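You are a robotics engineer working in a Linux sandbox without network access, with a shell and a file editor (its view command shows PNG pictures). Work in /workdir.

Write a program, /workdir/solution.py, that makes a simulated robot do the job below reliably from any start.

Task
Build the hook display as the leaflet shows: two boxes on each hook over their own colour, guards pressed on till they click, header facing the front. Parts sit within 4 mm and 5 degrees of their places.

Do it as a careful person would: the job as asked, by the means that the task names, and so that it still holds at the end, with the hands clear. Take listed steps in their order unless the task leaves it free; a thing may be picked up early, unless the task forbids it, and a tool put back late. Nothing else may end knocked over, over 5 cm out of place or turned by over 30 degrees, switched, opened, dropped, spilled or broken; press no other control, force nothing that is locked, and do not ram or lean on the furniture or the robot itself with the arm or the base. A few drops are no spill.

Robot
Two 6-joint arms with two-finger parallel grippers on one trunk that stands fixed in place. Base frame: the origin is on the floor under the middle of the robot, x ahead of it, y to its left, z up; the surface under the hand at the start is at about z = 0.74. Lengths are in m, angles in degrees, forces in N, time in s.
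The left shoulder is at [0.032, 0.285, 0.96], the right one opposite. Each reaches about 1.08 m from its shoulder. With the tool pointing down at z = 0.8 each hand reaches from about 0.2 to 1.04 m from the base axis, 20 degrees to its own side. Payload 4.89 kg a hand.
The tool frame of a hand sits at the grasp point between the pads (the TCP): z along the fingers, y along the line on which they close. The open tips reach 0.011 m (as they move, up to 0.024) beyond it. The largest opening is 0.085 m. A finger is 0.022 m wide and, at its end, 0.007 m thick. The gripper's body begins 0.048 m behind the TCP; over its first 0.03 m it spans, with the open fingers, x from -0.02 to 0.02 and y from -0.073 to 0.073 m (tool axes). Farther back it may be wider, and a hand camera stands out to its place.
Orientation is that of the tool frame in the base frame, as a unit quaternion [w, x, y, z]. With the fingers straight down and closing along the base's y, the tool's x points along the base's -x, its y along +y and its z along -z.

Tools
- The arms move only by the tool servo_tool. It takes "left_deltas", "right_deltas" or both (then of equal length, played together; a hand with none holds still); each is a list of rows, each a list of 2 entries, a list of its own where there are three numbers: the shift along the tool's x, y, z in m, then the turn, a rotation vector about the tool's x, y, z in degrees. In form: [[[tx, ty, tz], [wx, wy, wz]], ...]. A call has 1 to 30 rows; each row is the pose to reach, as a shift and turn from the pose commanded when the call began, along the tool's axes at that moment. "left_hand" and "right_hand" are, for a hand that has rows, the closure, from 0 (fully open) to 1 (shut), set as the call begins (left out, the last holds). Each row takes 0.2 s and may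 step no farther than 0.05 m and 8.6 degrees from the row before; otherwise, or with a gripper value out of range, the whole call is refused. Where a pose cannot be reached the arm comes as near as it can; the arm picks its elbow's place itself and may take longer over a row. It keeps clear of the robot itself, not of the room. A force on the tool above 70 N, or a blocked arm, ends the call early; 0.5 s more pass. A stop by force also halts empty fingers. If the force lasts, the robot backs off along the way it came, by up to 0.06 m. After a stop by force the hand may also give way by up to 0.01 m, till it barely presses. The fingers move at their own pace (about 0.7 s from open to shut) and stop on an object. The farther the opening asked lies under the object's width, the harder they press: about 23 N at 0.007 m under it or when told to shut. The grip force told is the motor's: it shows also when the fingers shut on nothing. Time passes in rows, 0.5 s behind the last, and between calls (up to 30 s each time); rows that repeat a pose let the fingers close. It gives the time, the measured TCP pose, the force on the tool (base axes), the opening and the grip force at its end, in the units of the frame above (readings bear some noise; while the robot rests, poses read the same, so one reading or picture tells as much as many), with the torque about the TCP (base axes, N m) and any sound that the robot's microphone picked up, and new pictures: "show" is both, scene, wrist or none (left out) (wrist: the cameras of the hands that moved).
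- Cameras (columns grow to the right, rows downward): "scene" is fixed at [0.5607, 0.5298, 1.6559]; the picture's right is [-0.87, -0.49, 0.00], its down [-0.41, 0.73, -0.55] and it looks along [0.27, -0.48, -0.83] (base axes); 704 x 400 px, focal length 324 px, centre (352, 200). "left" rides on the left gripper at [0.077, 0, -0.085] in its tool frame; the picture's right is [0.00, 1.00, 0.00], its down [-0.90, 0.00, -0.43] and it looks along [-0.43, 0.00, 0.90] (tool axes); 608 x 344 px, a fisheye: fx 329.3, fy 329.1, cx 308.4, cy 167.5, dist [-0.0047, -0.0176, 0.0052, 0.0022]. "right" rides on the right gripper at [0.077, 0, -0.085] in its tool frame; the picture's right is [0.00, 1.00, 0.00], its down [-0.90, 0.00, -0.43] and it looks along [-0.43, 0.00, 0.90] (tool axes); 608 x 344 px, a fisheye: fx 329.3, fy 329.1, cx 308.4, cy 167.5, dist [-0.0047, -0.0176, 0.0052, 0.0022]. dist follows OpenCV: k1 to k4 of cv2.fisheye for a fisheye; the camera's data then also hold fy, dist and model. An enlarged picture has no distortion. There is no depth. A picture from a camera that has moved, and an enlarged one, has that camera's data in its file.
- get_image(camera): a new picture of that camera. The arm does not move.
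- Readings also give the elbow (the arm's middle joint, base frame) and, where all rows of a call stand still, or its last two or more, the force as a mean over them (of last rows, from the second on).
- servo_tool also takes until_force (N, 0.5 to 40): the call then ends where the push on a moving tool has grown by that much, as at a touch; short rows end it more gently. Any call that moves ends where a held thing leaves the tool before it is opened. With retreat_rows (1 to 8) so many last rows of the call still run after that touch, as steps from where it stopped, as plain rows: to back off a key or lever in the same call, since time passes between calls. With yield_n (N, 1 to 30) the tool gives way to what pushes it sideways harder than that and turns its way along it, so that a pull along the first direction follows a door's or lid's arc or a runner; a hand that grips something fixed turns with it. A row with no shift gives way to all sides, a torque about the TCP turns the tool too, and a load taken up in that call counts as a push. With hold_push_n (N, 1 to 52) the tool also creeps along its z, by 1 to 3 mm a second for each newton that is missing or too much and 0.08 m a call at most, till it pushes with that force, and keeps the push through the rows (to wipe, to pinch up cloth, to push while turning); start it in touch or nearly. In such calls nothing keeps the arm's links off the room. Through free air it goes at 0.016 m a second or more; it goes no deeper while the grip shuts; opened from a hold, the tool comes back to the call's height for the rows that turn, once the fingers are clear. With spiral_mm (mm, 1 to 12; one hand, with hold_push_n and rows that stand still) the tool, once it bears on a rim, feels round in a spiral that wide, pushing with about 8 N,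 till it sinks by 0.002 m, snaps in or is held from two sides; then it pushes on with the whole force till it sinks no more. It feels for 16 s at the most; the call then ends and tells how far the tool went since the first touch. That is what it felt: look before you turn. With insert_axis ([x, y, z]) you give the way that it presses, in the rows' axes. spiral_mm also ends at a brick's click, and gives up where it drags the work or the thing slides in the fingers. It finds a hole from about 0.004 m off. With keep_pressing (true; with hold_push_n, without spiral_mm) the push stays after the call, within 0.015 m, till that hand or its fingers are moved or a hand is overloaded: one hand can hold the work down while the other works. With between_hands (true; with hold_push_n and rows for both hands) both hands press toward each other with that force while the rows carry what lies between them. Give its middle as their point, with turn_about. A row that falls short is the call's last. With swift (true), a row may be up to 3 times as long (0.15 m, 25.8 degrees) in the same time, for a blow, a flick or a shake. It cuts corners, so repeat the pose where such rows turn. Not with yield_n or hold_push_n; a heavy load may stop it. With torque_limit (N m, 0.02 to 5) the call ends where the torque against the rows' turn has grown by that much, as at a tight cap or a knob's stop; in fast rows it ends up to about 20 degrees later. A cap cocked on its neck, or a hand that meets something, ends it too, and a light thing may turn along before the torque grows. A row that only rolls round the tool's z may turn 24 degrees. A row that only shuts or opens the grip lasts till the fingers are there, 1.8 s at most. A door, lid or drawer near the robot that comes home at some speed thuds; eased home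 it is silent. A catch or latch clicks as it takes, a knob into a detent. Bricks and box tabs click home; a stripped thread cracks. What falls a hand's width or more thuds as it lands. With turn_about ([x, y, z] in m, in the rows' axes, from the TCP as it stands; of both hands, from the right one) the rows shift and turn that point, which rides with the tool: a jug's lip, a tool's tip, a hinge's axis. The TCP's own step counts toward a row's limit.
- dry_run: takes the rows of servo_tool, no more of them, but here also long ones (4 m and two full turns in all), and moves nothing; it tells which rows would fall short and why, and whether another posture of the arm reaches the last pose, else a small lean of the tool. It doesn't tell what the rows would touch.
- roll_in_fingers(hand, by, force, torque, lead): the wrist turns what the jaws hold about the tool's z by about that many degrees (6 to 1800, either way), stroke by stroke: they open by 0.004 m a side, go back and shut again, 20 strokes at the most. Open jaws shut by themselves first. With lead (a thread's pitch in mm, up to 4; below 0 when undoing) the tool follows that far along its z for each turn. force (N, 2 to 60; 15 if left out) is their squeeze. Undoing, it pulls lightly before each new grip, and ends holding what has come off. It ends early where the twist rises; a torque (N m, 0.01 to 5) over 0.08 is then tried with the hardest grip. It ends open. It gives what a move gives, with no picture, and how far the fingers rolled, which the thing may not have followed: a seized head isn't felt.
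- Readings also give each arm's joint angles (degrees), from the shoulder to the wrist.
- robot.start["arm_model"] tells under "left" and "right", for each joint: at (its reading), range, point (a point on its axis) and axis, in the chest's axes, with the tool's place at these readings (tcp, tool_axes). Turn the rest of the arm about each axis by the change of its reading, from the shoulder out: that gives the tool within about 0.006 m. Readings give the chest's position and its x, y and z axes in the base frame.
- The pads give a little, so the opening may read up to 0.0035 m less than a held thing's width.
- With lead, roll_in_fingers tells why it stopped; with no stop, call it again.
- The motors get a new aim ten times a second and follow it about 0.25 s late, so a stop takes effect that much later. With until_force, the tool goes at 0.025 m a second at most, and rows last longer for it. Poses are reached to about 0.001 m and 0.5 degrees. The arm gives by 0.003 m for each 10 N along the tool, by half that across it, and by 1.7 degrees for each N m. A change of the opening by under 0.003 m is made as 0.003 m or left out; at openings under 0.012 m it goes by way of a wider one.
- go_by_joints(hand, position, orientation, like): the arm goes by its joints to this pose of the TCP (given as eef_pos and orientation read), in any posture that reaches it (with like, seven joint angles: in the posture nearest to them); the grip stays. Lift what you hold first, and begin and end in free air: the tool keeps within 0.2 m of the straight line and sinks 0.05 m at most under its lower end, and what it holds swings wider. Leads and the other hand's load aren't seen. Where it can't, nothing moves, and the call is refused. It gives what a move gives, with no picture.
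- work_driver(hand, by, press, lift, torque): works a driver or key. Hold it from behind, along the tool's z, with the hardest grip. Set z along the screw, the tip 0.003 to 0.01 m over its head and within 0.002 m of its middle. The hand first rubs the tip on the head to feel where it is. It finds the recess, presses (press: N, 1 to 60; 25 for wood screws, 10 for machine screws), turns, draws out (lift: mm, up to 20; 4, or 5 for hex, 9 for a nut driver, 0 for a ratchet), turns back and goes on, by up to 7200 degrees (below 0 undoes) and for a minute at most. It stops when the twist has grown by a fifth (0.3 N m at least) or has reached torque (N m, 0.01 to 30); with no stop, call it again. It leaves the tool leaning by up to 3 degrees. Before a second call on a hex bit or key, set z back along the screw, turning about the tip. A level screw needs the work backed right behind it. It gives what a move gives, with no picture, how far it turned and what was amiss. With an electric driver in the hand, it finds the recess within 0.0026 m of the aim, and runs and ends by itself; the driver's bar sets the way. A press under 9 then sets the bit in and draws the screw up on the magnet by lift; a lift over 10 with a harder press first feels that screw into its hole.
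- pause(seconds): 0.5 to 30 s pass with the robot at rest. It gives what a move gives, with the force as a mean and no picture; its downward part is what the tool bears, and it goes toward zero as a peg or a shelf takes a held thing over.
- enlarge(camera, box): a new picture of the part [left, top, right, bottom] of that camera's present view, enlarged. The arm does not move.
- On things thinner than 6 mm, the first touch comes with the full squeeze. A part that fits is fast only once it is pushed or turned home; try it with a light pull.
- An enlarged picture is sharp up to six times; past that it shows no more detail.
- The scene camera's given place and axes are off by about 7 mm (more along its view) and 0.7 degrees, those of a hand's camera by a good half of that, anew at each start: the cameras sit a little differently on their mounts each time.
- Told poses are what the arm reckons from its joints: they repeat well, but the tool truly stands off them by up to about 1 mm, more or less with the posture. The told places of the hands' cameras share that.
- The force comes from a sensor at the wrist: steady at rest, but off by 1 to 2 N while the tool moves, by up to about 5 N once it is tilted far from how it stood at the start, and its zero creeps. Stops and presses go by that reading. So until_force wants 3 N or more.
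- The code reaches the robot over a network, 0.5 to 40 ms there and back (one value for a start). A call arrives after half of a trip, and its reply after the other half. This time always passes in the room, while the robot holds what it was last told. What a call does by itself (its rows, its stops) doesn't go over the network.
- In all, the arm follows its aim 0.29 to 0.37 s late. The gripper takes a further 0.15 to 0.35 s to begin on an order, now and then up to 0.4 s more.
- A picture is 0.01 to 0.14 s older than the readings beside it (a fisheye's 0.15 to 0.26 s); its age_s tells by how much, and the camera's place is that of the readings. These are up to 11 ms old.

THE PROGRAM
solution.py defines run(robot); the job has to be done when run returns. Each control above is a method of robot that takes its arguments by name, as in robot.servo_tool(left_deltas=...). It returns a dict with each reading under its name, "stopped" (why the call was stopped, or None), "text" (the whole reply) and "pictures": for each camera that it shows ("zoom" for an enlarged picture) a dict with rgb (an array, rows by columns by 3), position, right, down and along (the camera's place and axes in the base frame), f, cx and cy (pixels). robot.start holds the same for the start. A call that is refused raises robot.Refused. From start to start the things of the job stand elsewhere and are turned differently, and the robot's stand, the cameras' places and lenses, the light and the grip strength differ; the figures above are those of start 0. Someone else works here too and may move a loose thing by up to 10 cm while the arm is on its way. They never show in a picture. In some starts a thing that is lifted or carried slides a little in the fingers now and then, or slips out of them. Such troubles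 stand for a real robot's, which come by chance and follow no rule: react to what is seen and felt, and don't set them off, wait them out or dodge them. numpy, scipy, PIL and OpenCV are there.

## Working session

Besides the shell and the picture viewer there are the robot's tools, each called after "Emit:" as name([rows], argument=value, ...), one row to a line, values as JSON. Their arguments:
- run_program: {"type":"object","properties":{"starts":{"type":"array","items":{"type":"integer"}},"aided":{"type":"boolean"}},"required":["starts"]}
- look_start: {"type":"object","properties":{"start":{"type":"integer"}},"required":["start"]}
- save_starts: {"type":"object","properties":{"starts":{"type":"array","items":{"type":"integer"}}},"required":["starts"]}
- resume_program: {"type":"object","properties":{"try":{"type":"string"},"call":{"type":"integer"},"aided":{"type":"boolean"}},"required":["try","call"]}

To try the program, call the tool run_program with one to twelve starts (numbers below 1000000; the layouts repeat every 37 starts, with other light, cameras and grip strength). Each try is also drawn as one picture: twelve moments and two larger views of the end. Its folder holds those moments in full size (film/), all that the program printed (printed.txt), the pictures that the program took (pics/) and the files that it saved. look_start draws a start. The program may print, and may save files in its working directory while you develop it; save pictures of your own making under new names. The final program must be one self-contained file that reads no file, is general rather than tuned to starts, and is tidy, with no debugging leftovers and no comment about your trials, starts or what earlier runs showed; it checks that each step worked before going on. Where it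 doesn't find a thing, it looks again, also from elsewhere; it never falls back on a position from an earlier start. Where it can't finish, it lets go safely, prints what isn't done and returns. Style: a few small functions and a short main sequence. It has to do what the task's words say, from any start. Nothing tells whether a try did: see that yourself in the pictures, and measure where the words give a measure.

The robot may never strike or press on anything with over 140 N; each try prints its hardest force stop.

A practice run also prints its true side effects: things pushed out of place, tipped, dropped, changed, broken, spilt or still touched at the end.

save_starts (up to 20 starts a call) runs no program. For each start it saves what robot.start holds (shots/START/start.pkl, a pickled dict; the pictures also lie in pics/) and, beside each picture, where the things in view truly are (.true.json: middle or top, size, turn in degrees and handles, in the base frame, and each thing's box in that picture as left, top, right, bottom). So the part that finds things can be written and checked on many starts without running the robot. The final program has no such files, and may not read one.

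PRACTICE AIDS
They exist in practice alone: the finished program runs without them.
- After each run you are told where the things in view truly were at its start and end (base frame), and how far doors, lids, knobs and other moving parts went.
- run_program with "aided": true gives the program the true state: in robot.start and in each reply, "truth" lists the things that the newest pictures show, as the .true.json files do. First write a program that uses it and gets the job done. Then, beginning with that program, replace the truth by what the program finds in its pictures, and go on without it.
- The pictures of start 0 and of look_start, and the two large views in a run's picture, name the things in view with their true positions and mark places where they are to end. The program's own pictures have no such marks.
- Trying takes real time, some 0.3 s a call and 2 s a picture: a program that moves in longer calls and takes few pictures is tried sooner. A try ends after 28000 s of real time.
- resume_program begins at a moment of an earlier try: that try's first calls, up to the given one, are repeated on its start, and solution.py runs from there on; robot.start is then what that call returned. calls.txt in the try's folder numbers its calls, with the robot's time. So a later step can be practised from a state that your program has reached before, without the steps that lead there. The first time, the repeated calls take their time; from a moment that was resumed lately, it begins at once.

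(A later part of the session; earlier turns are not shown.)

```bash
cd /workdir && cat src/z_debug.py mk.sh off.py; ls runs | tail -20
```

```text
# ================================================================ development overlay (not part of the final program)
import pickle, time as _time, traceback, builtins
np.set_printoptions(precision=1, suppress=True, linewidth=200)
_BS = sum(BACKSTOPS.values(), [])
_D = dict(calls=0, truth={}, shots=[], clock=0, t0=_time.time(), log=[], short=[])
_NAMES = {'teal box': 'lens wipes box', 'yellow box': 'shoe wipes box', 'red box': 'stain wipes box', 'panel': 'peg panel',
          'hook': 'display hook', 'guard': 'tip guard', 'header': 'header sign', 'foot': 'display foot'}
def _log(*a):
    _D['log'].append('%3d %3.0fs ' % (_D['calls'], _D['clock']) + ' '.join(map(str, a)))
    open('log.txt', 'a').write(_D['log'][-1] + '\n')
def print(*a, **k):
    _log('>>>', *a); _D['short'].append('%d %s' % (_D['calls'], ' '.join(map(str, a)).replace('Setback: the ', '!').replace(' out of the fingers', '')[:70]))
def _terr(thing):
    T = [t for t in _D.get('last') or [] if t['name'] == _NAMES.get(thing.kind.name, thing.kind.name)]
    if not T: return ''
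    t = min(T, key=lambda t: norm(thing.centre() - t['centre']))
    return 'E %s tilt %s' % ((thing.centre() - t['centre']) * 1e3, t['tilt'])
class _Robot:
    def __init__(s, robot): s.r = robot; s.start = robot.start; s.Refused = robot.Refused
    def __getattr__(s, name):
        def call(**k):
            r = getattr(s.r, name)(**k); _D['calls'] += 1; _D['clock'] = r.get('clock', _D['clock'])
            if r.get('truth'): _D['last'] = r['truth']
            if name == 'enlarge': _D['pic'] = r['pictures']['zoom']
            if r.get('stopped'): _log('   stopped:', r['stopped'][11:95])
            if 'heard:' in r['text']: _log('   heard:', r['text'].partition('heard:')[2][:60].split('\n')[0])
            return r
        return call
def _state(s):
    i = lambda t: None if t is None or t not in s.things else s.things.index(t)
    gi = lambda a: None if a.grip is None else [(k.name, n) for k, G in list(GRIPS.items()) + [(FOOT, _BS)] for n, g in enumerate(G) if g is a.grip][0]
    return dict(no=_D['calls'], errors={a.name: a.mount_error for a in s.arms}, tools={a.name: a.tool for a in s.arms}, gaps={a.name: a.gap for a in s.arms},
        furniture=s.furniture, table=s.table, things=[(t.kind.name, t.pose, t.on_display, t.dropped) for t in s.things],
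        lost=[(t.kind.name, t.pose) for t in s.lost], truth=_D.get('last'), colours=_D.get('colours'),
        arms={a.name: dict(aim=a.aim, mount=a.mount, lens={k: x for k, x in a.lens.items() if k != 'rgb'}, white_balance=a.white_balance, grasp=a.grasp, held_gap=a.held_gap,
                           taken_from=a.taken_from, held=i(a.held), grip=gi(a)) for a in s.arms},
        steps=[(i(st.thing), st.done, st.clicked) for stage in _D.get('stages', []) for st in stage])
_picture = World.picture
def _p(s, arm, points=None):
    v = _picture(s, arm, points); v.no = _D['calls']
    _D['shots'].append(dict(_state(s), arm=arm.name, pic={k: x for k, x in _D['pic'].items() if k != 'rgb'}, body=v.robot_body, balance=arm.white_balance))
    return v
World.picture = _p
_fit = fit
def fit(*a, **k):
    r = _fit(*a, **k); _D['q'] = r[1]; return r
_refit = World.refit
def _r(s, thing, views, spread, frame=None, least=None):
    before = thing.pose.copy(); c = thing.centre(); ok = _refit(s, thing, views, spread, frame, least)
    if len(views) < 6 or not ok:
        _log('   refit', thing.kind.name, [v.no for v in views], 'q %.2f' % _D['q'], 'ok' if ok else 'FAILED', (thing.centre() - c) * 1e3, np.degrees(rotvec_of(thing.pose @ inv(before))), _terr(thing))
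    return ok
World.refit = _r
def _wrap(name, before=None, after=None):
    f = globals()[name]
    def g(*a, **k):
        if before: before(*a, **k)
        r = f(*a, **k)
        if after: after(r, *a, **k)
        return r
    globals()[name] = g
def _mark(w, tag): _D.setdefault('states', []).append(dict(_state(w), tag=tag))
def _checked(r, w, step, views):
    _log('CHECK', step.name, *((step.error()[0], '%.1f deg' % step.error()[1]) if step.thing else ['gone']), 'done' if step.done else 'NOT DONE')
    if not step.done: print('amiss', step.name, *((step.error()[0], '%.1f' % step.error()[1]) if step.thing else ['gone']))
_wrap('pick_up', lambda w, p, *a: _log('PICK', p.thing.kind.name, p.arm.name, 'grip', [g is p.grip for g in GRIPS[p.thing.kind]].index(True), 'cost %.1f' % p.cost, p.thing.centre() * 1e3),
      lambda r, w, p, *a: _log('   gap %.1f' % (p.arm.gap * 1e3), 'force', p.arm.force))
_wrap('set_down', lambda w, arm, place: print('set down', arm.held.kind.name))
_wrap('open_fingers', lambda arm, *a: _log('   open', arm.name, arm.held and arm.held.pose[:3, 3] * 1e3, arm.force))
_wrap('back_up', None, lambda r, w, arm, hook: _log('   backstop', arm.name, [g is arm.grip for g in _BS].index(True), arm.force))
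_wrap('check', None, _checked)
_wrap('turn_print_forward', None, lambda r, *a: _log('print evidence %.3f' % r))
_wrap('survey', None, lambda r, w: (_D.update(colours=r[1]), _log('SURVEY', r[1], [t.kind.name[:3] for t in w.things], [a.mount_error * [1e3, 1e3, 1e3, 57, 57, 57] for a in w.arms])))
_wrap('leaflet_stages', None, lambda r, *a: _D.update(stages=r))
_wrap('work_on', lambda w, steps: _mark(w, 'work'))
_wrap('inspect', lambda w, st: (_mark(w, 'inspect'), _log('INSPECT')))
_wrap('find', None, lambda r, kind, *a, **k: _log('   find', kind.name, [((t.centre() * 1e3).astype(int).tolist(), _terr(t)) for t in r]))
_wrap('recover', lambda w, st: (_mark(w, 'recover'), _log('RECOVER')), lambda r, w, st: _log('   lacking', [k.name for k in STOCK if w.lacks(k)]))
_carry = carry
def carry(arm, places, **k):
    r = _carry(arm, places, **k)
    if arm.held and (arm.held.kind is GUARD or r): _log('     at', (arm.held.pose - places[-1])[:3, 3] * 1e3, arm.force, arm.held.pose[:3, 3] * 1e3)
    return r
def restore(robot, folder, no):
    """The world and the stages as they were at call `no` of an earlier try."""
    saved = pickle.load(open(f'/workdir/runs/{folder}/shots.pkl', 'rb'))
    s = [s for s in saved['states'] + saved['shots'] if s['no'] == no][0]
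    robot.start = dict(robot.start, pictures={n: dict(right=X, down=Y, along=Z, position=X) for n in ('left', 'right')})
    w = World(robot); kinds = {k.name: k for k in list(STOCK) + [FOOT]}
    w.furniture, w.table = s['furniture'], s['table']
    for name, T, on, dropped in s['things']:
        w.things.append(Thing(kinds[name], T)); w.things[-1].on_display = on; w.things[-1].dropped = dropped and folder > '018'
    w.lost = [Thing(kinds[name], T) for name, T in s['lost']]
    for a in w.arms:
        a.__dict__.update(s['arms'][a.name]); a.mount_error = s['errors'][a.name]
        a.held = None if a.held is None else w.things[a.held]
        a.grip = a.grip and (_BS if a.grip[0] == 'foot' else GRIPS[kinds[a.grip[0]]])[min(a.grip[1], len(GRIPS.get(kinds[a.grip[0]], _BS)) - 1)]
    stages = leaflet_stages(w.all(FOOT)[0], s['colours'])
    for st, (i, done, clicked) in zip([st for stage in stages for st in stage], s['steps']):
        st.thing, st.done, st.clicked = None if i is None else w.things[i], done, clicked
    _D.update(calls=no, colours=s['colours'])
    return w, stages
def _score(robot):
    """Worst true error of each kind of part against the foot, mm."""
    T = {(t['name'], tuple(t['centre'])): t for c in ('scene', 'left', 'right') for t in robot.get_image(camera=c).get('truth') or []}.values()
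    foot = [t for t in T if t['name'] == 'display foot'] or [t for s in _D['shots'] for t in s['truth'] or [] if t['name'] == 'display foot'][-1:]
    if not foot: return ''
    if not any(t['name'] == 'header sign' for t in T): T = _D['last']
    F = inv(pose(foot[0]['centre']) @ turn(Z, foot[0]['yaw'] + 90)); out = []
    for key, places in (('panel', [(40, 0, 82.5)]), ('hook', [(1, y, 133.5) for y in HOOK_PLACES]), ('box', [(x, y, 84) for x in (12.5, -12) for y in HOOK_PLACES]),
                        ('guard', [(-43, y, 122) for y in HOOK_PLACES]), ('header', [(40, 0, 186)])):
        P = [apply(F, np.array(t['centre'])) * 1e3 for t in T if t['name'].split()[-1] == key or t['name'].split()[0] == key == 'header']
        E = [min((p - q for p in P), key=norm) for q in places] if P else []
        out.append(key + ' ' + (' '.join('%.0f' % e[0] for e in E) + ' ' if key == 'box' else '') + '%.1f' % max(map(norm, E), default=-1))
    return 'TRUE ' + '; '.join(out)
_run = run
def run(robot):
    try: _run(_Robot(robot)); builtins.print(_score(robot))
    except Exception: builtins.print(traceback.format_exc()[-900:])
    builtins.print(' | '.join(_D['short'])[:400], '...', _D['short'][-1:] if len(' | '.join(_D['short'])) > 400 else '', '| real %.0f s' % (_time.time() - _D['t0']))
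    pickle.dump(dict(shots=_D['shots'], states=_D.get('states', [])), open('shots.pkl', 'wb'))
#!/bin/bash
# mk.sh [final] : builds solution.py from src/
cd /workdir; if [ "$1" = final ]; then cat src/[a-h]_*.py > solution.py; else cat src/[a-h]_*.py src/z_debug.py $1 > solution.py; fi; python3 -m py_compile solution.py && wc -l solution.py
# offline access to saved states of a try
import pickle, glob, json, time, sys, os, builtins
os.chdir('/tmp')
for f in sorted(glob.glob('/workdir/src/[a-h]_*.py')) + ['/workdir/src/z_debug.py']: exec(compile(open(f).read(), f, 'exec'))
print = builtins.print
def _log(*a):
    if VERBOSE: print(*a)
VERBOSE = False
class Dummy:
    start = pickle.load(open('/workdir/shots/0/start.pkl', 'rb'))
@functools.cache
def saved(folder): return pickle.load(open(f'/workdir/runs/{folder}/shots.pkl', 'rb'))
def state(folder, no):
    w, stages = restore(Dummy(), folder, no); S = saved(folder); s = [s for s in S['states'] + S['shots'] if s['no'] == no][0]
    for a in w.arms: a.tool, a.gap = s['tools'][a.name], s['gaps'][a.name]
    return w, stages
def view(w, folder, no):
    shots = saved(folder)['shots']; i = [s['no'] for s in shots].index(no); s = shots[i]
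    files = sorted(glob.glob(f'/workdir/runs/{folder}/pics/*_zoom.png'), key=lambda f: int(f.split('/')[-1].split('_')[0]))
    rgb = cv2.imread(files[i - len(shots)])[..., ::-1]
    arm = w.arms[s['arm'] == 'right']; arm.white_balance = s['balance']
    v = View(dict(s['pic'], rgb=rgb, position=apply(s['tools'][s['arm']], CAMERA_PLACE)), arm, s['body']); v.rgb = np.ascontiguousarray(rgb); v.no = no; v.truth = s['truth']; return v
def draw(view, things, scale=1, crop=None):
    im = cv2.resize(view.rgb, None, fx=scale, fy=scale, interpolation=cv2.INTER_CUBIC)
    for t in things:
        s = visible_samples(t.kind, t.pose, view, np.concatenate([NOTHING] + [o.cuboids() for o in things if o is not t]))
        if not len(s): continue
        a, b = (view.project(apply(t.pose, t.kind.points[s] + d * t.kind.tangents[s]))[0] for d in (-0.0008, 0.0008))
        for p, q in zip(a, b): cv2.line(im, *(tuple((((e + .5) * scale - .5) * 16).astype(int).tolist()) for e in (p, q)), (255, 0, 255), 1, cv2.LINE_AA, 4)
    if crop is not None:
        c = (view.project(np.array(crop[0])[None])[0][0] * scale).astype(int); h = crop[1]
        im = np.pad(im, ((2000, 2000), (2000, 2000), (0, 0)))[c[1] + 2000 - h:c[1] + 2000 + h, c[0] + 2000 - h:c[0] + 2000 + h]
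    return im
def sheet(ims, cols, scale=1):
    ims = list(ims)
    while len(ims) % cols: ims.append(np.zeros_like(ims[0]))
    m = np.vstack([np.hstack(ims[i:i + cols]) for i in range(0, len(ims), cols)])
    cv2.imwrite('/workdir/v/m.png', cv2.resize(m, None, fx=scale, fy=scale, interpolation=cv2.INTER_AREA)[:, :, ::-1])
def blockers(w, arm, T, gap, *skip):
    q = arm.joints(T)
    if q is None: return 'unreachable'
    H = np.concatenate([T @ hand_cuboids(round(gap, 3)), arm.links(q)]); out = []
    for t in [t for t in w.things if t not in skip] + [None]:
        C = w.furniture if t is None else t.cuboids()
        c = [(clearance(H[i:i + 1], C), i) for i in range(len(H))]
        if min(c)[0] < 0.002: out.append((t.kind.name if t else 'furniture', round(min(c)[0] * 1e3, 1), min(c)[1]))
    return out
def grid(ims, cols, width=520):
    ims = [cv2.resize(im, (width, int(width * im.shape[0] / im.shape[1])), interpolation=cv2.INTER_AREA) for im in ims]
    h = max(i.shape[0] for i in ims); sheet([np.pad(i, ((0, h - i.shape[0]), (0, 0), (0, 0))) for i in ims], cols)
013_start8
013_start9
014_start16
015_start1
016_start1
017_start10
017_start2
017_start38
017_start40
018_start40
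019_start10
019_start38
019_start40
019_start41
019_start42
019_start43
019_start44
019_start45
020_start0
021_start38
```

Emit:
run_program(starts=[10,38,44,45,46,47,48,49,50,51], aided=true)

```text
start 10: the program ran to its end; ended at 2194 s after 765 calls; force stops 0; side effects: none; picture: runs/022_start10/film.png
truly, at the start (base frame, m): peg panel middle [1.012, -0.323, 0.835], turned -88.0 degrees; header sign middle [1.003, -0.048, 0.768], turned 84.0 degrees; display hook middle [0.879, -0.295, 0.779], turned -118.0 degrees; lens wipes box middle [0.825, 0.152, 0.787], turned -90.0 degrees; lens wipes box middle [0.845, 0.265, 0.787], turned -51.0 degrees; display hook middle [0.855, -0.339, 0.779], turned -118.0 degrees; shoe wipes box middle [0.72, 0.319, 0.787], turned -88.0 degrees; shoe wipes box middle [0.916, 0.125, 0.787], turned -118.0 degrees; display hook middle [0.832, -0.383, 0.779], turned -118.0 degrees; stain wipes box middle [0.763, 0.107, 0.787], turned -76.0 degrees; stain wipes box middle [0.916, 0.209, 0.787], turned -84.0 degrees; tip guard middle [0.7, -0.244, 0.75], turned -55.0 degrees; tip guard middle [0.748, -0.321, 0.75], turned -120.0 degrees; tip guard middle [0.758, -0.446, 0.75], turned 49.0 degrees; hook rest middle [0.88, -0.352, 0.768], turned -118.0 degrees; display foot middle [0.845, -0.1, 0.763], turned -90.0 degrees
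truly, at the end (base frame, m): peg panel middle [0.884, -0.1, 0.845], turned -90.0 degrees; header sign middle [1.085, 0.019, 0.747], turned 93.0 degrees; display hook middle [0.845, -0.176, 0.895], turned -90.0 degrees; lens wipes box middle [0.858, -0.024, 0.847], turned -90.0 degrees; lens wipes box middle [0.834, -0.024, 0.847], turned -90.0 degrees; display hook middle [0.845, -0.024, 0.895], turned -90.0 degrees; shoe wipes box middle [0.832, -0.1, 0.847], turned 90.0 degrees; shoe wipes box middle [0.857, -0.1, 0.847], turned -90.0 degrees; display hook middle [0.845, -0.1, 0.895], turned -90.0 degrees; stain wipes box middle [0.856, -0.176, 0.847], turned -90.0 degrees; stain wipes box middle [0.832, -0.176, 0.847], turned -90.0 degrees; tip guard middle [0.801, -0.024, 0.883], turned -92.0 degrees; tip guard middle [0.801, -0.1, 0.883], turned -90.0 degrees; tip guard middle [0.801, -0.176, 0.883], turned 91.0 degrees; night pad pack middle [0.65, 0.812, 1.117], turned 1.0 degrees
TRUE panel 1.1; hook 1.8; box 1 -0 -1 1 -1 -1 1.5; guard 2.2; header 308.2
141 !yellow box slipped. | 232 !red box slipped. | 287 set down yellow box | 296 !yellow box is not where it was. | 435 set down header | 436 !header slipped. | 464 Setback: there is no grip on the header. | 489 Setback: there is no grip on the header. | 513 Setback: there is no grip on the header. | 538 Setback: there is no grip on the header. | 562 Setback: there is no grip on the header. | 587  ... ['762 Not done: header'] | real 4643 s

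start 38: the program ran to its end; ended at 1312 s after 593 calls; force stops 0; side effects: none; picture: runs/022_start38/film.png
truly, at the start (base frame, m): peg panel middle [1.012, -0.428, 0.835], turned -103.0 degrees; header sign middle [1.042, 0.027, 0.768], turned -66.0 degrees; display hook middle [0.878, -0.357, 0.779], turned -90.0 degrees; lens wipes box middle [0.726, 0.152, 0.787], turned -90.0 degrees; lens wipes box middle [0.797, 0.193, 0.787], turned -78.0 degrees; display hook middle [0.878, -0.407, 0.779], turned -90.0 degrees; shoe wipes box middle [0.875, 0.315, 0.787], turned -94.0 degrees; shoe wipes box middle [0.904, 0.082, 0.787], turned -118.0 degrees; display hook middle [0.878, -0.457, 0.779], turned -90.0 degrees; stain wipes box middle [0.74, 0.079, 0.787], turned -101.0 degrees; stain wipes box middle [0.945, 0.191, 0.787], turned -119.0 degrees; tip guard middle [0.685, -0.274, 0.75], turned -61.0 degrees; tip guard middle [0.731, -0.288, 0.75], turned 106.0 degrees; tip guard middle [0.784, -0.332, 0.75], turned -80.0 degrees; hook rest middle [0.906, -0.407, 0.768], turned -90.0 degrees; display foot middle [0.845, -0.1, 0.763], turned -90.0 degrees
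truly, at the end (base frame, m): peg panel middle [0.884, -0.1, 0.845], turned -90.0 degrees; header sign middle [0.883, -0.1, 0.949], turned -90.0 degrees; display hook middle [0.845, -0.023, 0.895], turned -90.0 degrees; lens wipes box middle [0.832, -0.023, 0.847], turned -90.0 degrees; lens wipes box middle [0.856, -0.023, 0.847], turned -90.0 degrees; display hook middle [0.845, -0.101, 0.895], turned -90.0 degrees; shoe wipes box middle [0.831, -0.101, 0.847], turned -90.0 degrees; shoe wipes box middle [0.857, -0.101, 0.847], turned -90.0 degrees; display hook middle [0.845, -0.176, 0.895], turned -90.0 degrees; stain wipes box middle [0.833, -0.176, 0.847], turned -90.0 degrees; stain wipes box middle [0.858, -0.176, 0.847], turned -90.0 degrees; tip guard middle [0.801, -0.023, 0.883], turned -91.0 degrees; tip guard middle [0.801, -0.101, 0.883], turned 89.0 degrees; tip guard middle [0.801, -0.176, 0.883], turned -91.0 degrees; night pad pack middle [0.65, 0.812, 1.117], turned 1.0 degrees
TRUE panel 1.1; hook 2.1; box -1 -0 1 -1 -2 -0 2.2; guard 2.4; header 2.0
340 amiss rear red box [-3.5  0.   0.8] 1.3 | 340 amiss rear yellow box [-5.   0.2  0.4] 1.1 | 388 amiss front yellow box [-4.6 -0.7  0.6] 0.5 | 418 amiss rear yellow box [-3.4 -0.9 -0. ] 1.7 | 448 amiss front yellow box [-4.  -1.1  0.3] 0.3 | 478 amiss rear yellow box [-3.4 -1.   0.4] 1.2 | 508 amiss front yellow box [-5.4 -1.1  0.5] 0.4 | 538 amiss rear yellow box [-3.1 -1.  -0. ] 1.8 | 557 amis ... ['590 The display is built.'] | real 2725 s

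start 44: the program ran to its end; ended at 1038 s after 473 calls; force stops 0; side effects: none; picture: runs/022_start44/film.png
truly, at the start (base frame, m): peg panel middle [0.999, -0.243, 0.835], turned -78.0 degrees; header sign middle [0.948, 0.165, 0.768], turned -67.0 degrees; display hook middle [0.829, -0.285, 0.779], turned -106.0 degrees; lens wipes box middle [0.665, 0.229, 0.787], turned -82.0 degrees; lens wipes box middle [0.864, 0.344, 0.787], turned 144.0 degrees; display hook middle [0.815, -0.333, 0.779], turned -106.0 degrees; shoe wipes box middle [0.784, 0.259, 0.787], turned 86.0 degrees; shoe wipes box middle [0.777, 0.16, 0.787], turned 37.0 degrees; display hook middle [0.801, -0.381, 0.779], turned -106.0 degrees; stain wipes box middle [0.641, 0.052, 0.787], turned -100.0 degrees; stain wipes box middle [0.825, 0.264, 0.787], turned -90.0 degrees; tip guard middle [0.746, -0.26, 0.75], turned -125.0 degrees; tip guard middle [0.636, -0.262, 0.75], turned -121.0 degrees; tip guard middle [0.723, -0.309, 0.75], turned -57.0 degrees; display foot middle [0.795, -0.05, 0.763], turned -90.0 degrees; hook rest middle [0.842, -0.341, 0.768], turned -106.0 degrees
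truly, at the end (base frame, m): peg panel middle [0.834, -0.05, 0.845], turned -90.0 degrees; header sign middle [0.833, -0.05, 0.949], turned -90.0 degrees; display hook middle [0.795, 0.026, 0.895], turned -90.0 degrees; lens wipes box middle [0.807, 0.026, 0.847], turned -90.0 degrees; lens wipes box middle [0.782, 0.026, 0.847], turned 90.0 degrees; display hook middle [0.795, -0.051, 0.895], turned -90.0 degrees; shoe wipes box middle [0.806, -0.051, 0.847], turned 90.0 degrees; shoe wipes box middle [0.783, -0.051, 0.847], turned 90.0 degrees; display hook middle [0.795, -0.126, 0.895], turned -90.0 degrees; stain wipes box middle [0.806, -0.126, 0.847], turned -91.0 degrees; stain wipes box middle [0.783, -0.126, 0.847], turned -91.0 degrees; tip guard middle [0.751, 0.026, 0.883], turned -90.0 degrees; tip guard middle [0.751, -0.051, 0.883], turned -89.0 degrees; tip guard middle [0.751, -0.126, 0.883], turned -91.0 degrees
TRUE panel 1.1; hook 2.1; box -0 -1 -1 -1 -0 -0 1.8; guard 2.4; header 2.0
284 !guard is not where it was. | 370 amiss front red box [-4.1 -0.2  0.7] 0.4 | 370 amiss front yellow box [-3.6  0.2  0.2] 0.6 | 370 amiss rear yellow box [-3.3  0.4 -0.1] 2.0 | 436 amiss rear yellow box [-3.8  0.4  0. ] 1.5 | 470 The display is built. ...  | real 2278 s

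start 45: the program ran to its end; ended at 1412 s after 649 calls; force stops 0; side effects: none; picture: runs/022_start45/film.png
truly, at the start (base frame, m): peg panel middle [0.982, -0.465, 0.835], turned -77.0 degrees; header sign middle [0.874, 0.255, 0.768], turned -85.0 degrees; display hook middle [0.82, -0.339, 0.779], turned -101.0 degrees; lens wipes box middle [0.643, 0.059, 0.787], turned -65.0 degrees; lens wipes box middle [0.819, 0.213, 0.787], turned -113.0 degrees; display hook middle [0.811, -0.388, 0.779], turned -101.0 degrees; shoe wipes box middle [0.73, 0.254, 0.787], turned -101.0 degrees; shoe wipes box middle [0.874, 0.077, 0.787], turned 38.0 degrees; display hook middle [0.802, -0.437, 0.779], turned -101.0 degrees; stain wipes box middle [0.71, 0.037, 0.787], turned -117.0 degrees; stain wipes box middle [0.808, 0.092, 0.787], turned 71.0 degrees; tip guard middle [0.654, -0.366, 0.75], turned -105.0 degrees; tip guard middle [0.719, -0.395, 0.75], turned -101.0 degrees; tip guard middle [0.683, -0.514, 0.75], turned -125.0 degrees; hook rest middle [0.839, -0.393, 0.768], turned -101.0 degrees; display foot middle [0.795, -0.15, 0.763], turned -90.0 degrees
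truly, at the end (base frame, m): peg panel middle [0.834, -0.15, 0.845], turned -90.0 degrees; header sign middle [0.833, -0.15, 0.949], turned -90.0 degrees; display hook middle [0.795, -0.073, 0.895], turned -90.0 degrees; lens wipes box middle [0.806, -0.073, 0.847], turned -90.0 degrees; lens wipes box middle [0.783, -0.073, 0.847], turned -91.0 degrees; display hook middle [0.795, -0.15, 0.895], turned -90.0 degrees; shoe wipes box middle [0.807, -0.15, 0.848], turned -90.0 degrees; shoe wipes box middle [0.783, -0.15, 0.847], turned 90.0 degrees; display hook middle [0.795, -0.226, 0.895], turned -90.0 degrees; stain wipes box middle [0.807, -0.226, 0.847], turned -90.0 degrees; stain wipes box middle [0.783, -0.226, 0.847], turned 90.0 degrees; tip guard middle [0.751, -0.073, 0.883], turned -90.0 degrees; tip guard middle [0.751, -0.15, 0.883], turned -90.0 degrees; tip guard middle [0.751, -0.226, 0.883], turned -90.0 degrees; night pad pack middle [0.6, 0.762, 1.117], turned 1.0 degrees; night pad pack middle [0.73, 0.762, 1.117], turned 1.0 degrees
TRUE panel 1.1; hook 2.1; box -1 -0 -0 -0 -0 -0 1.8; guard 2.4; header 2.0
345 amiss front teal box [-3.8  0.2  0.5] 0.2 | 345 amiss rear red box [-4.  -0.   0.5] 0.5 | 345 amiss rear yellow box [-4.8  0.2  0.6] 0.8 | 345 amiss rear teal box [-6.6  0.2  0.6] 0.3 | 430 amiss front red box [-4.8 -0.2  0.5] 0.3 | 430 amiss front yellow box [-3.6  0.1  0.6] 0.4 | 478 amiss front teal box [-4.7  0.1  0.7] 0.1 | 478 amiss rear yellow box [-3.4  0.3  0.4] 1.6 | 497 amiss rear y ... ['646 The display is built.'] | real 2907 s

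start 46: the program ran to its end; ended at 899 s after 395 calls; force stops 0; side effects: none; picture: runs/022_start46/film.png
truly, at the start (base frame, m): peg panel middle [1.061, -0.301, 0.835], turned -108.0 degrees; header sign middle [1.018, 0.123, 0.768], turned -133.0 degrees; display hook middle [0.906, -0.308, 0.779], turned -106.0 degrees; lens wipes box middle [0.701, 0.185, 0.787], turned -114.0 degrees; lens wipes box middle [0.804, 0.246, 0.787], turned -52.0 degrees; display hook middle [0.892, -0.356, 0.779], turned -106.0 degrees; shoe wipes box middle [0.685, 0.31, 0.787], turned -88.0 degrees; shoe wipes box middle [0.887, 0.124, 0.787], turned -146.0 degrees; display hook middle [0.879, -0.405, 0.779], turned -106.0 degrees; stain wipes box middle [0.722, 0.078, 0.787], turned -98.0 degrees; stain wipes box middle [0.886, 0.211, 0.787], turned -126.0 degrees; tip guard middle [0.853, -0.21, 0.75], turned -84.0 degrees; tip guard middle [0.744, -0.227, 0.75], turned -116.0 degrees; tip guard middle [0.815, -0.333, 0.75], turned 177.0 degrees
truly, at the end (base frame, m): peg panel middle [0.884, -0.05, 0.845], turned -90.0 degrees; header sign middle [0.883, -0.05, 0.949], turned -90.0 degrees; display hook middle [0.845, 0.026, 0.895], turned -90.0 degrees; lens wipes box middle [0.856, 0.026, 0.847], turned -90.0 degrees; lens wipes box middle [0.83, 0.026, 0.847], turned -90.0 degrees; display hook middle [0.845, -0.05, 0.895], turned -90.0 degrees; shoe wipes box middle [0.857, -0.05, 0.847], turned -90.0 degrees; shoe wipes box middle [0.832, -0.05, 0.847], turned -90.0 degrees; display hook middle [0.845, -0.126, 0.895], turned -90.0 degrees; stain wipes box middle [0.855, -0.126, 0.847], turned -90.0 degrees; stain wipes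 box middle [0.832, -0.126, 0.847], turned -90.0 degrees; tip guard middle [0.801, 0.026, 0.883], turned -90.0 degrees; tip guard middle [0.801, -0.05, 0.883], turned -90.0 degrees; tip guard middle [0.801, -0.126, 0.883], turned -85.0 degrees
TRUE panel 1.1; hook 1.8; box -1 -0 -2 -3 -1 -1 3.0; guard 2.2; header 2.0
321 set down header | 358 amiss rear yellow box [-4.5 -0.1  0.5] 0.7 | 392 The display is built. ...  | real 2123 s

start 47: the program ran to its end; ended at 980 s after 428 calls; force stops 0; side effects: none; picture: runs/022_start47/film.png
truly, at the start (base frame, m): peg panel middle [1.012, -0.323, 0.835], turned -88.0 degrees; header sign middle [1.003, -0.048, 0.768], turned 84.0 degrees; display hook middle [0.879, -0.295, 0.779], turned -118.0 degrees; lens wipes box middle [0.825, 0.152, 0.787], turned -90.0 degrees; lens wipes box middle [0.845, 0.265, 0.787], turned -51.0 degrees; display hook middle [0.855, -0.339, 0.779], turned -118.0 degrees; shoe wipes box middle [0.72, 0.319, 0.787], turned -88.0 degrees; shoe wipes box middle [0.916, 0.125, 0.787], turned -118.0 degrees; display hook middle [0.832, -0.383, 0.779], turned -118.0 degrees; stain wipes box middle [0.763, 0.107, 0.787], turned -76.0 degrees; stain wipes box middle [0.916, 0.209, 0.787], turned -84.0 degrees; tip guard middle [0.7, -0.244, 0.75], turned -55.0 degrees; tip guard middle [0.748, -0.321, 0.75], turned -120.0 degrees; tip guard middle [0.758, -0.446, 0.75], turned 49.0 degrees; hook rest middle [0.88, -0.352, 0.768], turned -118.0 degrees; display foot middle [0.845, -0.1, 0.763], turned -90.0 degrees
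truly, at the end (base frame, m): peg panel middle [0.884, -0.1, 0.845], turned -90.0 degrees; header sign middle [0.883, -0.1, 0.949], turned -90.0 degrees; display hook middle [0.845, -0.175, 0.895], turned -90.0 degrees; lens wipes box middle [0.856, -0.024, 0.847], turned -90.0 degrees; lens wipes box middle [0.831, -0.024, 0.847], turned -90.0 degrees; display hook middle [0.845, -0.024, 0.895], turned -90.0 degrees; shoe wipes box middle [0.86, -0.101, 0.847], turned -90.0 degrees; shoe wipes box middle [0.831, -0.101, 0.847], turned -90.0 degrees; display hook middle [0.845, -0.101, 0.895], turned -90.0 degrees; stain wipes box middle [0.857, -0.175, 0.847], turned -91.0 degrees; stain wipes box middle [0.834, -0.175, 0.847], turned -91.0 degrees; tip guard middle [0.801, -0.024, 0.883], turned -91.0 degrees; tip guard middle [0.801, -0.101, 0.883], turned -89.0 degrees; tip guard middle [0.801, -0.175, 0.883], turned 90.0 degrees; night pad pack middle [0.65, 0.812, 1.117], turned 1.0 degrees
TRUE panel 1.1; hook 2.1; box -1 3 -0 -2 -2 1 2.7; guard 2.4; header 2.0
261 !fingers shut at 0.0 mm instead of 18 mm. | 353 set down header | 391 amiss front red box [-3.5  0.2  0.4] 0.2 | 425 The display is built. ...  | real 2199 s

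start 48: the program ran to its end; ended at 1020 s after 472 calls; force stops 0; side effects: none; picture: runs/022_start48/film.png
truly, at the start (base frame, m): peg panel middle [0.95, -0.194, 0.835], turned -85.0 degrees; header sign middle [0.962, 0.297, 0.768], turned 145.0 degrees; display hook middle [0.8, -0.244, 0.779], turned -100.0 degrees; lens wipes box middle [0.746, 0.282, 0.787], turned -119.0 degrees; lens wipes box middle [0.765, 0.413, 0.787], turned -86.0 degrees; display hook middle [0.791, -0.294, 0.779], turned -100.0 degrees; shoe wipes box middle [0.671, 0.375, 0.787], turned -107.0 degrees; shoe wipes box middle [0.816, 0.178, 0.787], turned -75.0 degrees; display hook middle [0.783, -0.343, 0.779], turned -100.0 degrees; stain wipes box middle [0.666, 0.197, 0.787], turned -75.0 degrees; stain wipes box middle [0.821, 0.263, 0.787], turned -97.0 degrees; tip guard middle [0.646, -0.088, 0.75], turned -147.0 degrees; tip guard middle [0.727, -0.188, 0.75], turned -85.0 degrees; tip guard middle [0.655, -0.319, 0.75], turned 162.0 degrees; display foot middle [0.795, 0.0, 0.763], turned -90.0 degrees; hook rest middle [0.819, -0.298, 0.768], turned -100.0 degrees
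truly, at the end (base frame, m): peg panel middle [0.834, 0.0, 0.845], turned -90.0 degrees; header sign middle [0.833, 0.0, 0.949], turned -90.0 degrees; display hook middle [0.795, 0.076, 0.895], turned -90.0 degrees; lens wipes box middle [0.805, 0.076, 0.847], turned -90.0 degrees; lens wipes box middle [0.781, 0.076, 0.847], turned -90.0 degrees; display hook middle [0.795, 0.001, 0.895], turned -90.0 degrees; shoe wipes box middle [0.808, 0.001, 0.847], turned -90.0 degrees; shoe wipes box middle [0.783, 0.001, 0.847], turned -90.0 degrees; display hook middle [0.795, -0.075, 0.895], turned -90.0 degrees; stain wipes box middle [0.806, -0.075, 0.847], turned -90.0 degrees; stain wipes box middle [0.783, -0.075, 0.847], turned -90.0 degrees; tip guard middle [0.751, 0.076, 0.883], turned -88.0 degrees; tip guard middle [0.751, 0.001, 0.883], turned -90.0 degrees; tip guard middle [0.751, -0.075, 0.883], turned -66.0 degrees
TRUE panel 1.1; hook 2.1; box -2 1 -1 -2 -0 -0 2.5; guard 2.4; header 2.0
215 set down yellow box | 356 amiss rear red box [-5.5 -0.   0.6] 0.7 | 356 amiss rear yellow box [-5.5  0.1  0.7] 0.7 | 406 amiss front yellow box [-3.2  0.4  0.8] 1.0 | 435 amiss front red box [-3.1  0.3  0.7] 0.7 | 469 The display is built. ...  | real 2304 s

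start 49: the simulator could not run this start; take another

start 50: the simulator could not run this start; take another

start 51: the simulator could not run this start; take another
```

```bash
cd /workdir && grep -n -A60 "PICK header" runs/022_start10/log.txt | cut -c1-190 | head -90
```

```text
212:426 973s PICK header left grip 402 cost 5.7 [1003.3  -49.2  768. ]
213-429 984s    refit header [429] q 0.71 ok [-0.7  0.6 -0.1] [ 0.2 -0.3 -0.1] E [-0.4 -0.5 -0.1] tilt 0
214-435 995s    gap 3.9 force [ 1.2 -0.7  0.8]
215-435 995s >>> set down header
216-436 998s    stopped: row 8 (left hand): the held thing left the tool; the commanded pose is now the measu
217-436 998s >>> Setback: the header slipped out of the fingers.
218-436 998s RECOVER
219-436 998s    open left None [ 1.3 -1.   0.7]
220-454 1040s INSPECT
221-464 1066s    refit panel [457, 459, 462, 464] q 0.87 ok [ 0.4 -1.   0. ] [ 0.  -0.1 -0.1] E [ 0.2 -1.1  1.1] tilt 1
222-464 1066s    refit guard [457, 459, 462, 464] q 0.95 ok [-0.1 -0.1  0.3] [-0.1  0.1  0.9] E [ 0.  -1.1  0.4] tilt 92
223-464 1066s CHECK guard over red [0.4 0.  0.2] 0.4 deg done
224-464 1066s    refit guard [457, 459, 462, 464] q 0.95 ok [0.2 0.1 0.3] [ 0.  -0.4 -0. ] E [ 0.4 -1.   0.3] tilt 92
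225-464 1066s CHECK guard over yellow [ 0.2 -0.   0. ] 0.5 deg done
226-464 1066s    refit guard [457, 459, 462, 464] q 0.96 ok [-0.3  0.   0.2] [-0.3  0.6 -0.7] E [ 0.4 -0.6  0.3] tilt 92
227-464 1066s CHECK guard over teal [ 0.4 -0.  -0. ] 0.4 deg done
228-464 1066s    refit red box [457, 459, 462, 464] q 0.85 ok [-3.3  0.  -0.1] [-0.1 -0.1  0.1] E [-0.7 -1.1 -0.1] tilt 2
229-464 1066s CHECK front red box [-1.9  0.4  0.4] 0.3 deg done
230-464 1066s    refit yellow box [457, 459, 462, 464] q 0.80 ok [-4.2  0.3  1.6] [-0.   0.4 -0.3] E [-0.1 -1.1  0. ] tilt 2
231-464 1066s CHECK front yellow box [-1.3  0.2  0.5] 0.4 deg done
232-464 1066s    refit teal box [457, 459, 462, 464] q 0.82 ok [-2.   0.3 -0.1] [ 0.3 -0.5 -0.4] E [ 0.1 -0.8  0.2] tilt 2
233-464 1066s CHECK front teal box [ 0.7 -0.1  0.8] 0.3 deg done
234-464 1066s    refit red box [457, 459, 462, 464] q 0.83 ok [-2.6 -0.1 -0.3] [-0.1  0.1  0.2] E [-0.4 -1.2  0.3] tilt 2
235-464 1066s CHECK rear red box [-2.1  0.3  0.2] 0.3 deg done
236-464 1066s    refit yellow box [457, 459, 462, 464] q 0.78 ok [-4.4  0.3 -0.5] [0.1 1.9 0. ] E [-1.4 -1.   0. ] tilt 2
237-464 1066s CHECK rear yellow box [-2.1  0.5 -0. ] 1.8 deg done
238-464 1066s    refit teal box [457, 459, 462, 464] q 0.81 ok [0.1 0.2 0. ] [ 0.2 -0.4 -0. ] E [ 0.1 -0.8  0.8] tilt 1
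239-464 1066s CHECK rear teal box [ 0.3 -0.1  0.8] 0.5 deg done
240-464 1066s    find header [([1085, 17, 747], 'E [ 0.1 -1.1  0. ] tilt 100')]
241-464 1066s print evidence -0.063
242-464 1066s    lacking []
243-464 1066s >>> Setback: there is no grip on the header.
244-464 1066s RECOVER
245-479 1133s INSPECT
246-489 1159s    refit panel [482, 484, 487, 489] q 0.84 ok [0.2 0.1 0. ] [ 0.   0.  -0.1] E [ 0.2 -0.8  1.1] tilt 1
247-489 1159s    refit guard [482, 484, 487, 489] q 0.96 ok [-0.  -0.  -0.1] [-0.1  0.1  0.4] E [ 0.  -0.9  0.3] tilt 92
248-489 1159s CHECK guard over red [0.3 0.  0.2] 0.7 deg done
249-489 1159s    refit guard [482, 484, 487, 489] q 0.95 ok [-0.  0. -0.] [ 0.1 -0.4 -0.2] E [ 0.3 -0.7  0.3] tilt 92
250-489 1159s CHECK guard over yellow [0.2 0.  0. ] 0.8 deg done
251-489 1159s    refit guard [482, 484, 487, 489] q 0.97 ok [ 0.  0. -0.] [-0.3  0.3 -0.4] E [ 0.3 -0.3  0.3] tilt 92
252-489 1159s CHECK guard over teal [ 0.4 -0.  -0. ] 0.9 deg done
253-489 1159s    refit red box [482, 484, 487, 489] q 0.85 ok [-0. -0. -0.] [ 0.  -0.  -0.1] E [-0.7 -0.8 -0.1] tilt 2
254-489 1159s CHECK front red box [-1.9  0.4  0.4] 0.4 deg done
255-489 1159s    refit yellow box [482, 484, 487, 489] q 0.81 ok [-0.   0.   0.1] [-0. -0.  0.] E [-0.1 -0.9  0.1] tilt 2
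256-489 1159s CHECK front yellow box [-1.3  0.2  0.6] 0.4 deg done
257-489 1159s    refit teal box [482, 484, 487, 489] q 0.82 ok [ 0.  0. -0.] [ 0.  0. -0.] E [ 0.  -0.6  0.2] tilt 2
258-489 1159s CHECK front teal box [ 0.8 -0.1  0.8] 0.3 deg done
259-489 1159s    refit red box [482, 484, 487, 489] q 0.84 ok [ 0.  0. -0.] [ 0. -0. -0.] E [-0.5 -1.   0.3] tilt 2
260-489 1159s CHECK rear red box [-2.1  0.3  0.2] 0.3 deg done
261-489 1159s    refit yellow box [482, 484, 487, 489] q 0.76 ok [-0.1 -0.   0. ] [-0.1  0.1 -0. ] E [-1.5 -0.8  0.1] tilt 2
262-489 1159s CHECK rear yellow box [-2.2  0.5  0. ] 1.8 deg done
263-489 1159s    refit teal box [482, 484, 487, 489] q 0.83 ok [ 0.1 -0.1  0.1] [-0.  -0.1 -0. ] E [ 0.1 -0.6  0.9] tilt 1
264-489 1159s CHECK rear teal box [ 0.4 -0.2  0.9] 0.4 deg done
265-489 1159s    lacking []
266-489 1159s >>> Setback: there is no grip on the header.
267-489 1159s RECOVER
268-503 1220s INSPECT
269-513 1249s    refit panel [506, 508, 511, 513] q 0.86 ok [-0.2  0.2 -0. ] [-0. -0.  0.] E [ 0.2 -0.8  1.1] tilt 1
270-513 1249s    refit guard [506, 508, 511, 513] q 0.96 ok [-0.   0.   0.1] [-0.1  0.  -0. ] E [-0.  -0.9  0.4] tilt 92
271-513 1249s CHECK guard over red [0.4 0.  0.2] 0.7 deg done
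272-513 1249s    refit guard [506, 508, 511, 513] q 0.95 ok [-0.  -0.   0.1] [ 0.1 -0.1 -0. ] E [ 0.3 -0.7  0.3] tilt 92
```

```bash
cd /workdir && cat creep.py; python3 creep.py 17 022_start38 022_start44 022_start45 022_start46 022_start47 022_start48 022_start10 2>&1 | cut -c1-200 | head -120
```

```text
exec(open('/workdir/off.py').read())
def timeline(F, limit=99):
    S=saved(F); log=open(f'/workdir/runs/{F}/log.txt').read().split('\n')
    foot=None; last=None; rows=[]; cur={}
    events=sorted([(s['no'],s) for s in S['shots']],key=lambda e:e[0])
    checks={int(l.split()[0]):l for l in log if 'CHECK' in l or 'INSPECT' in l}
    picks={int(l.split()[0]):' '.join(l.split()[3:5]) for l in log if 'PICK' in l or 'INSPECT' in l}
    for no,s in events:
        for t in s['truth'] or []:
            if t['name']=='display foot': foot=t
        if not foot: continue
        G=inv(pose(foot['centre'])@turn(Z,foot['yaw']+90))
        for t in s['truth'] or []:
            p=apply(G,np.array(t['centre']))*1e3
            if t['name'].endswith('box') and abs(p[2]-84)<3 and abs(p[1])<90 and -30<p[0]<25:
                col=int(round(1-p[1]/76)); r=p[0]>-4; cur[col,r]=p[0]-(12.5 if r else -12)
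            if t['name']=='peg panel': cur['p']=p[0]-40
        if no in picks and len(cur)>1:
            rows.append('%4d rear %s front %s panel %2.0f next: %s'%(no,*[' '.join('%4.1f'%cur[c,r] if (c,r) in cur else '   .' for c in range(3)) for r in (True,False)],cur['p'],picks[no]))
    print(F); print('\n'.join(rows[:limit]))
if __name__=='__main__':
    for F in sys.argv[2:]: timeline(F,int(sys.argv[1]))
022_start38
 132 rear  3.5    .    . front    .    .    . panel  0 next: yellow box
 151 rear  3.5  2.5    . front    .    .    . panel  0 next: red box
 170 rear  3.5  1.5  1.5 front    .    .    . panel -1 next: teal box
 188 rear  3.5  1.5  0.5 front  3.0    .    . panel -1 next: yellow box
 206 rear  3.5  0.5  0.5 front  3.0  2.0    . panel -1 next: red box
 224 rear  3.5  0.5  0.5 front  3.0  2.0  2.0 panel -1 next: guard right
 253 rear  1.5  0.5 -1.5 front  1.0  1.0 -0.0 panel -1 next: guard right
 281 rear -1.5 -2.5 -2.5 front -0.0 -2.0 -0.0 panel -1 next: guard right
 309 rear -1.5 -3.5 -2.5 front -1.0 -2.0 -0.0 panel -1 next: header left
 329 rear -1.5 -3.5 -2.5 front -1.0 -2.0 -0.0 panel -1 next: 
 340 rear -1.5 -3.5 -2.5 front -1.0 -2.0 -0.0 panel -1 next: yellow box
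 359 rear -1.5  0.5 -2.5 front -1.0 -4.0 -0.0 panel -1 next: red box
 377 rear -1.5  0.5  0.5 front -1.0 -4.0 -0.0 panel -1 next: 
 388 rear -1.5  0.5  0.5 front -1.0 -4.0 -0.0 panel -1 next: yellow box
 407 rear -1.5 -2.5  0.5 front -1.0 -0.0 -0.0 panel -1 next: 
 418 rear -1.5 -2.5  0.5 front -1.0 -0.0 -0.0 panel -1 next: yellow box
 437 rear -1.5  0.5  0.5 front -1.0 -3.0 -0.0 panel -1 next: 
022_start44
 132 rear  3.5    .    . front    .    .    . panel -1 next: yellow box
 151 rear  3.5  3.5    . front    .    .    . panel -1 next: red box
 170 rear  3.5  3.5  2.5 front    .    .    . panel -1 next: teal box
 188 rear  3.5  3.5  2.5 front  3.0    .    . panel -1 next: yellow box
 207 rear  3.5  2.5  2.5 front  3.0  3.0    . panel -1 next: red box
 225 rear  3.5  2.5  1.5 front  3.0  2.0  2.0 panel -1 next: guard right
 254 rear  1.5  1.5  0.5 front  1.0 -0.0  1.0 panel -1 next: guard right
 281 rear  0.5 -0.5 -0.5 front -0.0 -1.0 -1.0 panel -1 next: guard right
 302 rear  0.5 -0.5 -0.5 front -0.0 -1.0 -1.0 panel -1 next: 
 312 rear  0.5 -0.5 -0.5 front -0.0 -1.0 -1.0 panel -1 next: guard right
 339 rear -0.5 -1.5 -2.5 front -1.0 -3.0 -3.0 panel -1 next: header left
 359 rear -0.5 -1.5 -2.5 front -1.0 -3.0 -4.0 panel -1 next: 
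 370 rear -0.5 -1.5 -2.5 front -1.0 -3.0 -4.0 panel -1 next: yellow box
 389 rear -0.5 -1.5 -2.5 front -1.0 -3.0 -4.0 panel -1 next: yellow box
 407 rear -0.5 -2.5 -2.5 front -1.0 -0.0 -4.0 panel -1 next: red box
 425 rear -0.5 -2.5 -1.5 front -1.0 -0.0 -0.0 panel -1 next: 
 436 rear -0.5 -2.5 -1.5 front -1.0 -0.0 -0.0 panel -1 next: yellow box
022_start45
 133 rear  2.5    .    . front    .    .    . panel -0 next: yellow box
 153 rear  2.5  4.5    . front    .    .    . panel -0 next: red box
 174 rear  2.5  4.5  3.5 front    .    .    . panel -0 next: teal box
 193 rear  2.5  4.5  3.5 front  2.0    .    . panel -1 next: red box
 212 rear  2.5  4.5  2.5 front  2.0    .  3.0 panel -1 next: yellow box
 230 rear  2.5  3.5  2.5 front  2.0  3.0  2.0 panel -1 next: guard right
 259 rear -0.5  2.5  1.5 front  1.0  3.0  1.0 panel -1 next: guard right
 286 rear -1.5 -0.5  0.5 front -0.0  1.0 -0.0 panel -1 next: guard right
 314 rear -4.5 -3.5 -3.5 front -4.0 -1.0 -2.0 panel -1 next: header left
 334 rear -6.5 -3.5 -3.5 front -4.0 -1.0 -2.0 panel -1 next: 
 345 rear -6.5 -3.5 -3.5 front -4.0 -1.0 -2.0 panel -1 next: yellow box
 364 rear -6.5 -0.5 -3.5 front -4.0 -3.0 -2.0 panel -1 next: red box
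 382 rear -6.5 -0.5 -0.5 front -4.0 -3.0 -4.0 panel -1 next: teal box
 401 rear  0.5 -0.5 -0.5 front -7.0 -3.0 -4.0 panel -1 next: teal box
 419 rear -1.5 -0.5 -0.5 front -0.0 -3.0 -4.0 panel -1 next: 
 430 rear -1.5 -0.5 -0.5 front -0.0 -3.0 -4.0 panel -1 next: yellow box
 449 rear -1.5 -1.5 -0.5 front -2.0 -0.0 -4.0 panel -1 next: red box
022_start46
 132 rear  3.5    .    . front    .    .    . panel -1 next: yellow box
 151 rear  3.5  3.5    . front    .    .    . panel -1 next: red box
 170 rear  3.5  2.5  3.5 front    .    .    . panel -1 next: teal box
 188 rear  2.5  2.5  2.5 front  2.0    .    . panel -1 next: yellow box
 207 rear  2.5  1.5  2.5 front  1.0  3.0    . panel -1 next: red box
 226 rear  2.5  1.5  2.5 front  1.0  3.0  3.0 panel -1 next: guard right
 255 rear -0.5  1.5  0.5 front -1.0  2.0  2.0 panel -1 next: guard right
 283 rear -0.5 -1.5  0.5 front -2.0 -0.0  2.0 panel -1 next: guard right
 311 rear -1.5 -2.5 -1.5 front -3.0 -1.0 -0.0 panel -1 next: header left
 347 rear -1.5 -3.5 -2.5 front -3.0 -1.0 -1.0 panel -1 next: 
 358 rear -1.5 -3.5 -2.5 front -3.0 -1.0 -1.0 panel -1 next: yellow box
 377 rear -1.5 -0.5 -2.5 front -3.0 -1.0 -1.0 panel -1 next: 
022_start47
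 131 rear  3.5    .    . front    .    .    . panel -1 next: yellow box
 150 rear  3.5  3.5    . front    .    .    . panel -1 next: red box
 169 rear  3.5  3.5  4.5 front    .    .    . panel -1 next: teal box
 187 rear  3.5  3.5  4.5 front  3.0    .    . panel -1 next: yellow box
 206 rear  3.5  3.5  4.5 front  3.0  3.0    . panel -1 next: red box
 225 rear  3.5  3.5  3.5 front  3.0  3.0  2.0 panel -1 next: guard right
 253 rear  1.5  3.5  1.5 front  1.0  2.0 -0.0 panel -1 next: guard right
 280 rear  1.5  3.5  1.5 front  1.0  2.0 -0.0 panel -1 next: 
 290 rear  1.5  3.5  1.5 front  1.0  2.0 -0.0 panel -1 next: guard right
 316 rear -0.5  2.5  0.5 front -1.0 -0.0 -1.0 panel -1 next: guard right
 344 rear -1.5  2.5 -0.5 front -2.0 -2.0 -3.0 panel -1 next: header left
 380 rear -1.5  2.5 -1.5 front -2.0 -2.0 -3.0 panel -1 next: 
 391 rear -1.5  2.5 -1.5 front -2.0 -2.0 -3.0 panel -1 next: red box
 410 rear -1.5  2.5 -0.5 front -2.0 -2.0  1.0 panel -1 next: 
022_start48
 132 rear  3.5    .    . front    .    .    . panel -0 next: yellow box
 151 rear  3.5  3.5    . front    .    .    . panel -0 next: red box
 170 rear  3.5  3.5  3.5 front    .    .    . panel -1 next: teal box
 188 rear  3.5  3.5  3.5 front  2.0    .    . panel -1 next: red box
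 207 rear  3.5  3.5  2.5 front  2.0    .  2.0 panel -1 next: yellow box
 239 rear  3.5  3.5  1.5 front  2.0  3.0  1.0 panel -1 next: guard right
 268 rear  0.5  1.5  0.5 front  1.0  2.0 -0.0 panel -1 next: guard right
 296 rear -0.5 -0.5 -0.5 front -0.0 -1.0 -1.0 panel -1 next: guard right
 323 rear -2.5 -2.5 -2.5 front -2.0 -2.0 -2.0 panel -1 next: header left
 345 rear -2.5 -4.5 -4.5 front -2.0 -2.0 -2.0 panel -1 next: 
 356 rear -2.5 -4.5 -4.5 front -2.0 -2.0 -2.0 panel -1 next: red box
 375 rear -2.5 -4.5 -0.5 front -2.0 -2.0 -3.0 panel -1 next: yellow box
 395 rear -2.5  0.5 -0.5 front -2.0 -2.0 -3.0 panel -1 next: 
 406 rear -2.5  0.5 -0.5 front -2.0 -2.0 -3.0 panel -1 next: yellow box
 424 rear -2.5  0.5 -0.5 front -2.0 -0.0 -3.0 panel -1 next: 
 435 rear -2.5  0.5 -0.5 front -2.0 -0.0 -3.0 panel -1 next: red box
 454 rear -2.5  0.5 -1.5 front -2.0 -0.0 -0.0 panel -1 next: 
022_start10
 131 rear  2.5    .    . front    .    .    . panel  0 next: yellow box
 159 rear  2.5    .    . front    .    .    . panel  0 next: 
 169 rear  2.5    .    . front    .    .    . panel  0 next: red box
 187 rear  2.5    .  2.5 front    .    .    . panel  0 next: yellow box
 205 rear  1.5  3.5  1.5 front    .    .    . panel -1 next: teal box
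 223 rear  1.5  2.5  0.5 front  3.0    .    . panel -1 next: red box
 249 rear  1.5  2.5  0.5 front  3.0    .    . panel -1 next: 
 259 rear  1.5  2.5  0.5 front  3.0    .    . panel -1 next: red box
 277 rear  1.5  2.5  0.5 front  3.0    .  2.0 panel -1 next: yellow box
 313 rear  1.5  2.5  0.5 front  3.0    .  2.0 panel -1 next: 
 323 rear  1.5  2.5  0.5 front  3.0    .  2.0 panel -1 next: yellow box
 342 rear  1.5  1.5  0.5 front  3.0  3.0  1.0 panel -1 next: guard right
 370 rear  0.5  1.5  0.5 front  2.0  2.0 -0.0 panel -1 next: guard right
 398 rear  0.5  0.5  0.5 front  1.0 -0.0 -0.0 panel -1 next: guard right
 426 rear  0.5 -0.5 -1.5 front  1.0 -1.0 -1.0 panel -1 next: header left
 454 rear  0.5 -0.5 -1.5 front  1.0 -1.0 -1.0 panel -1 next: 
 479 rear  0.5 -0.5 -1.5 front  1.0 -1.0 -1.0 panel -1 next: 
```

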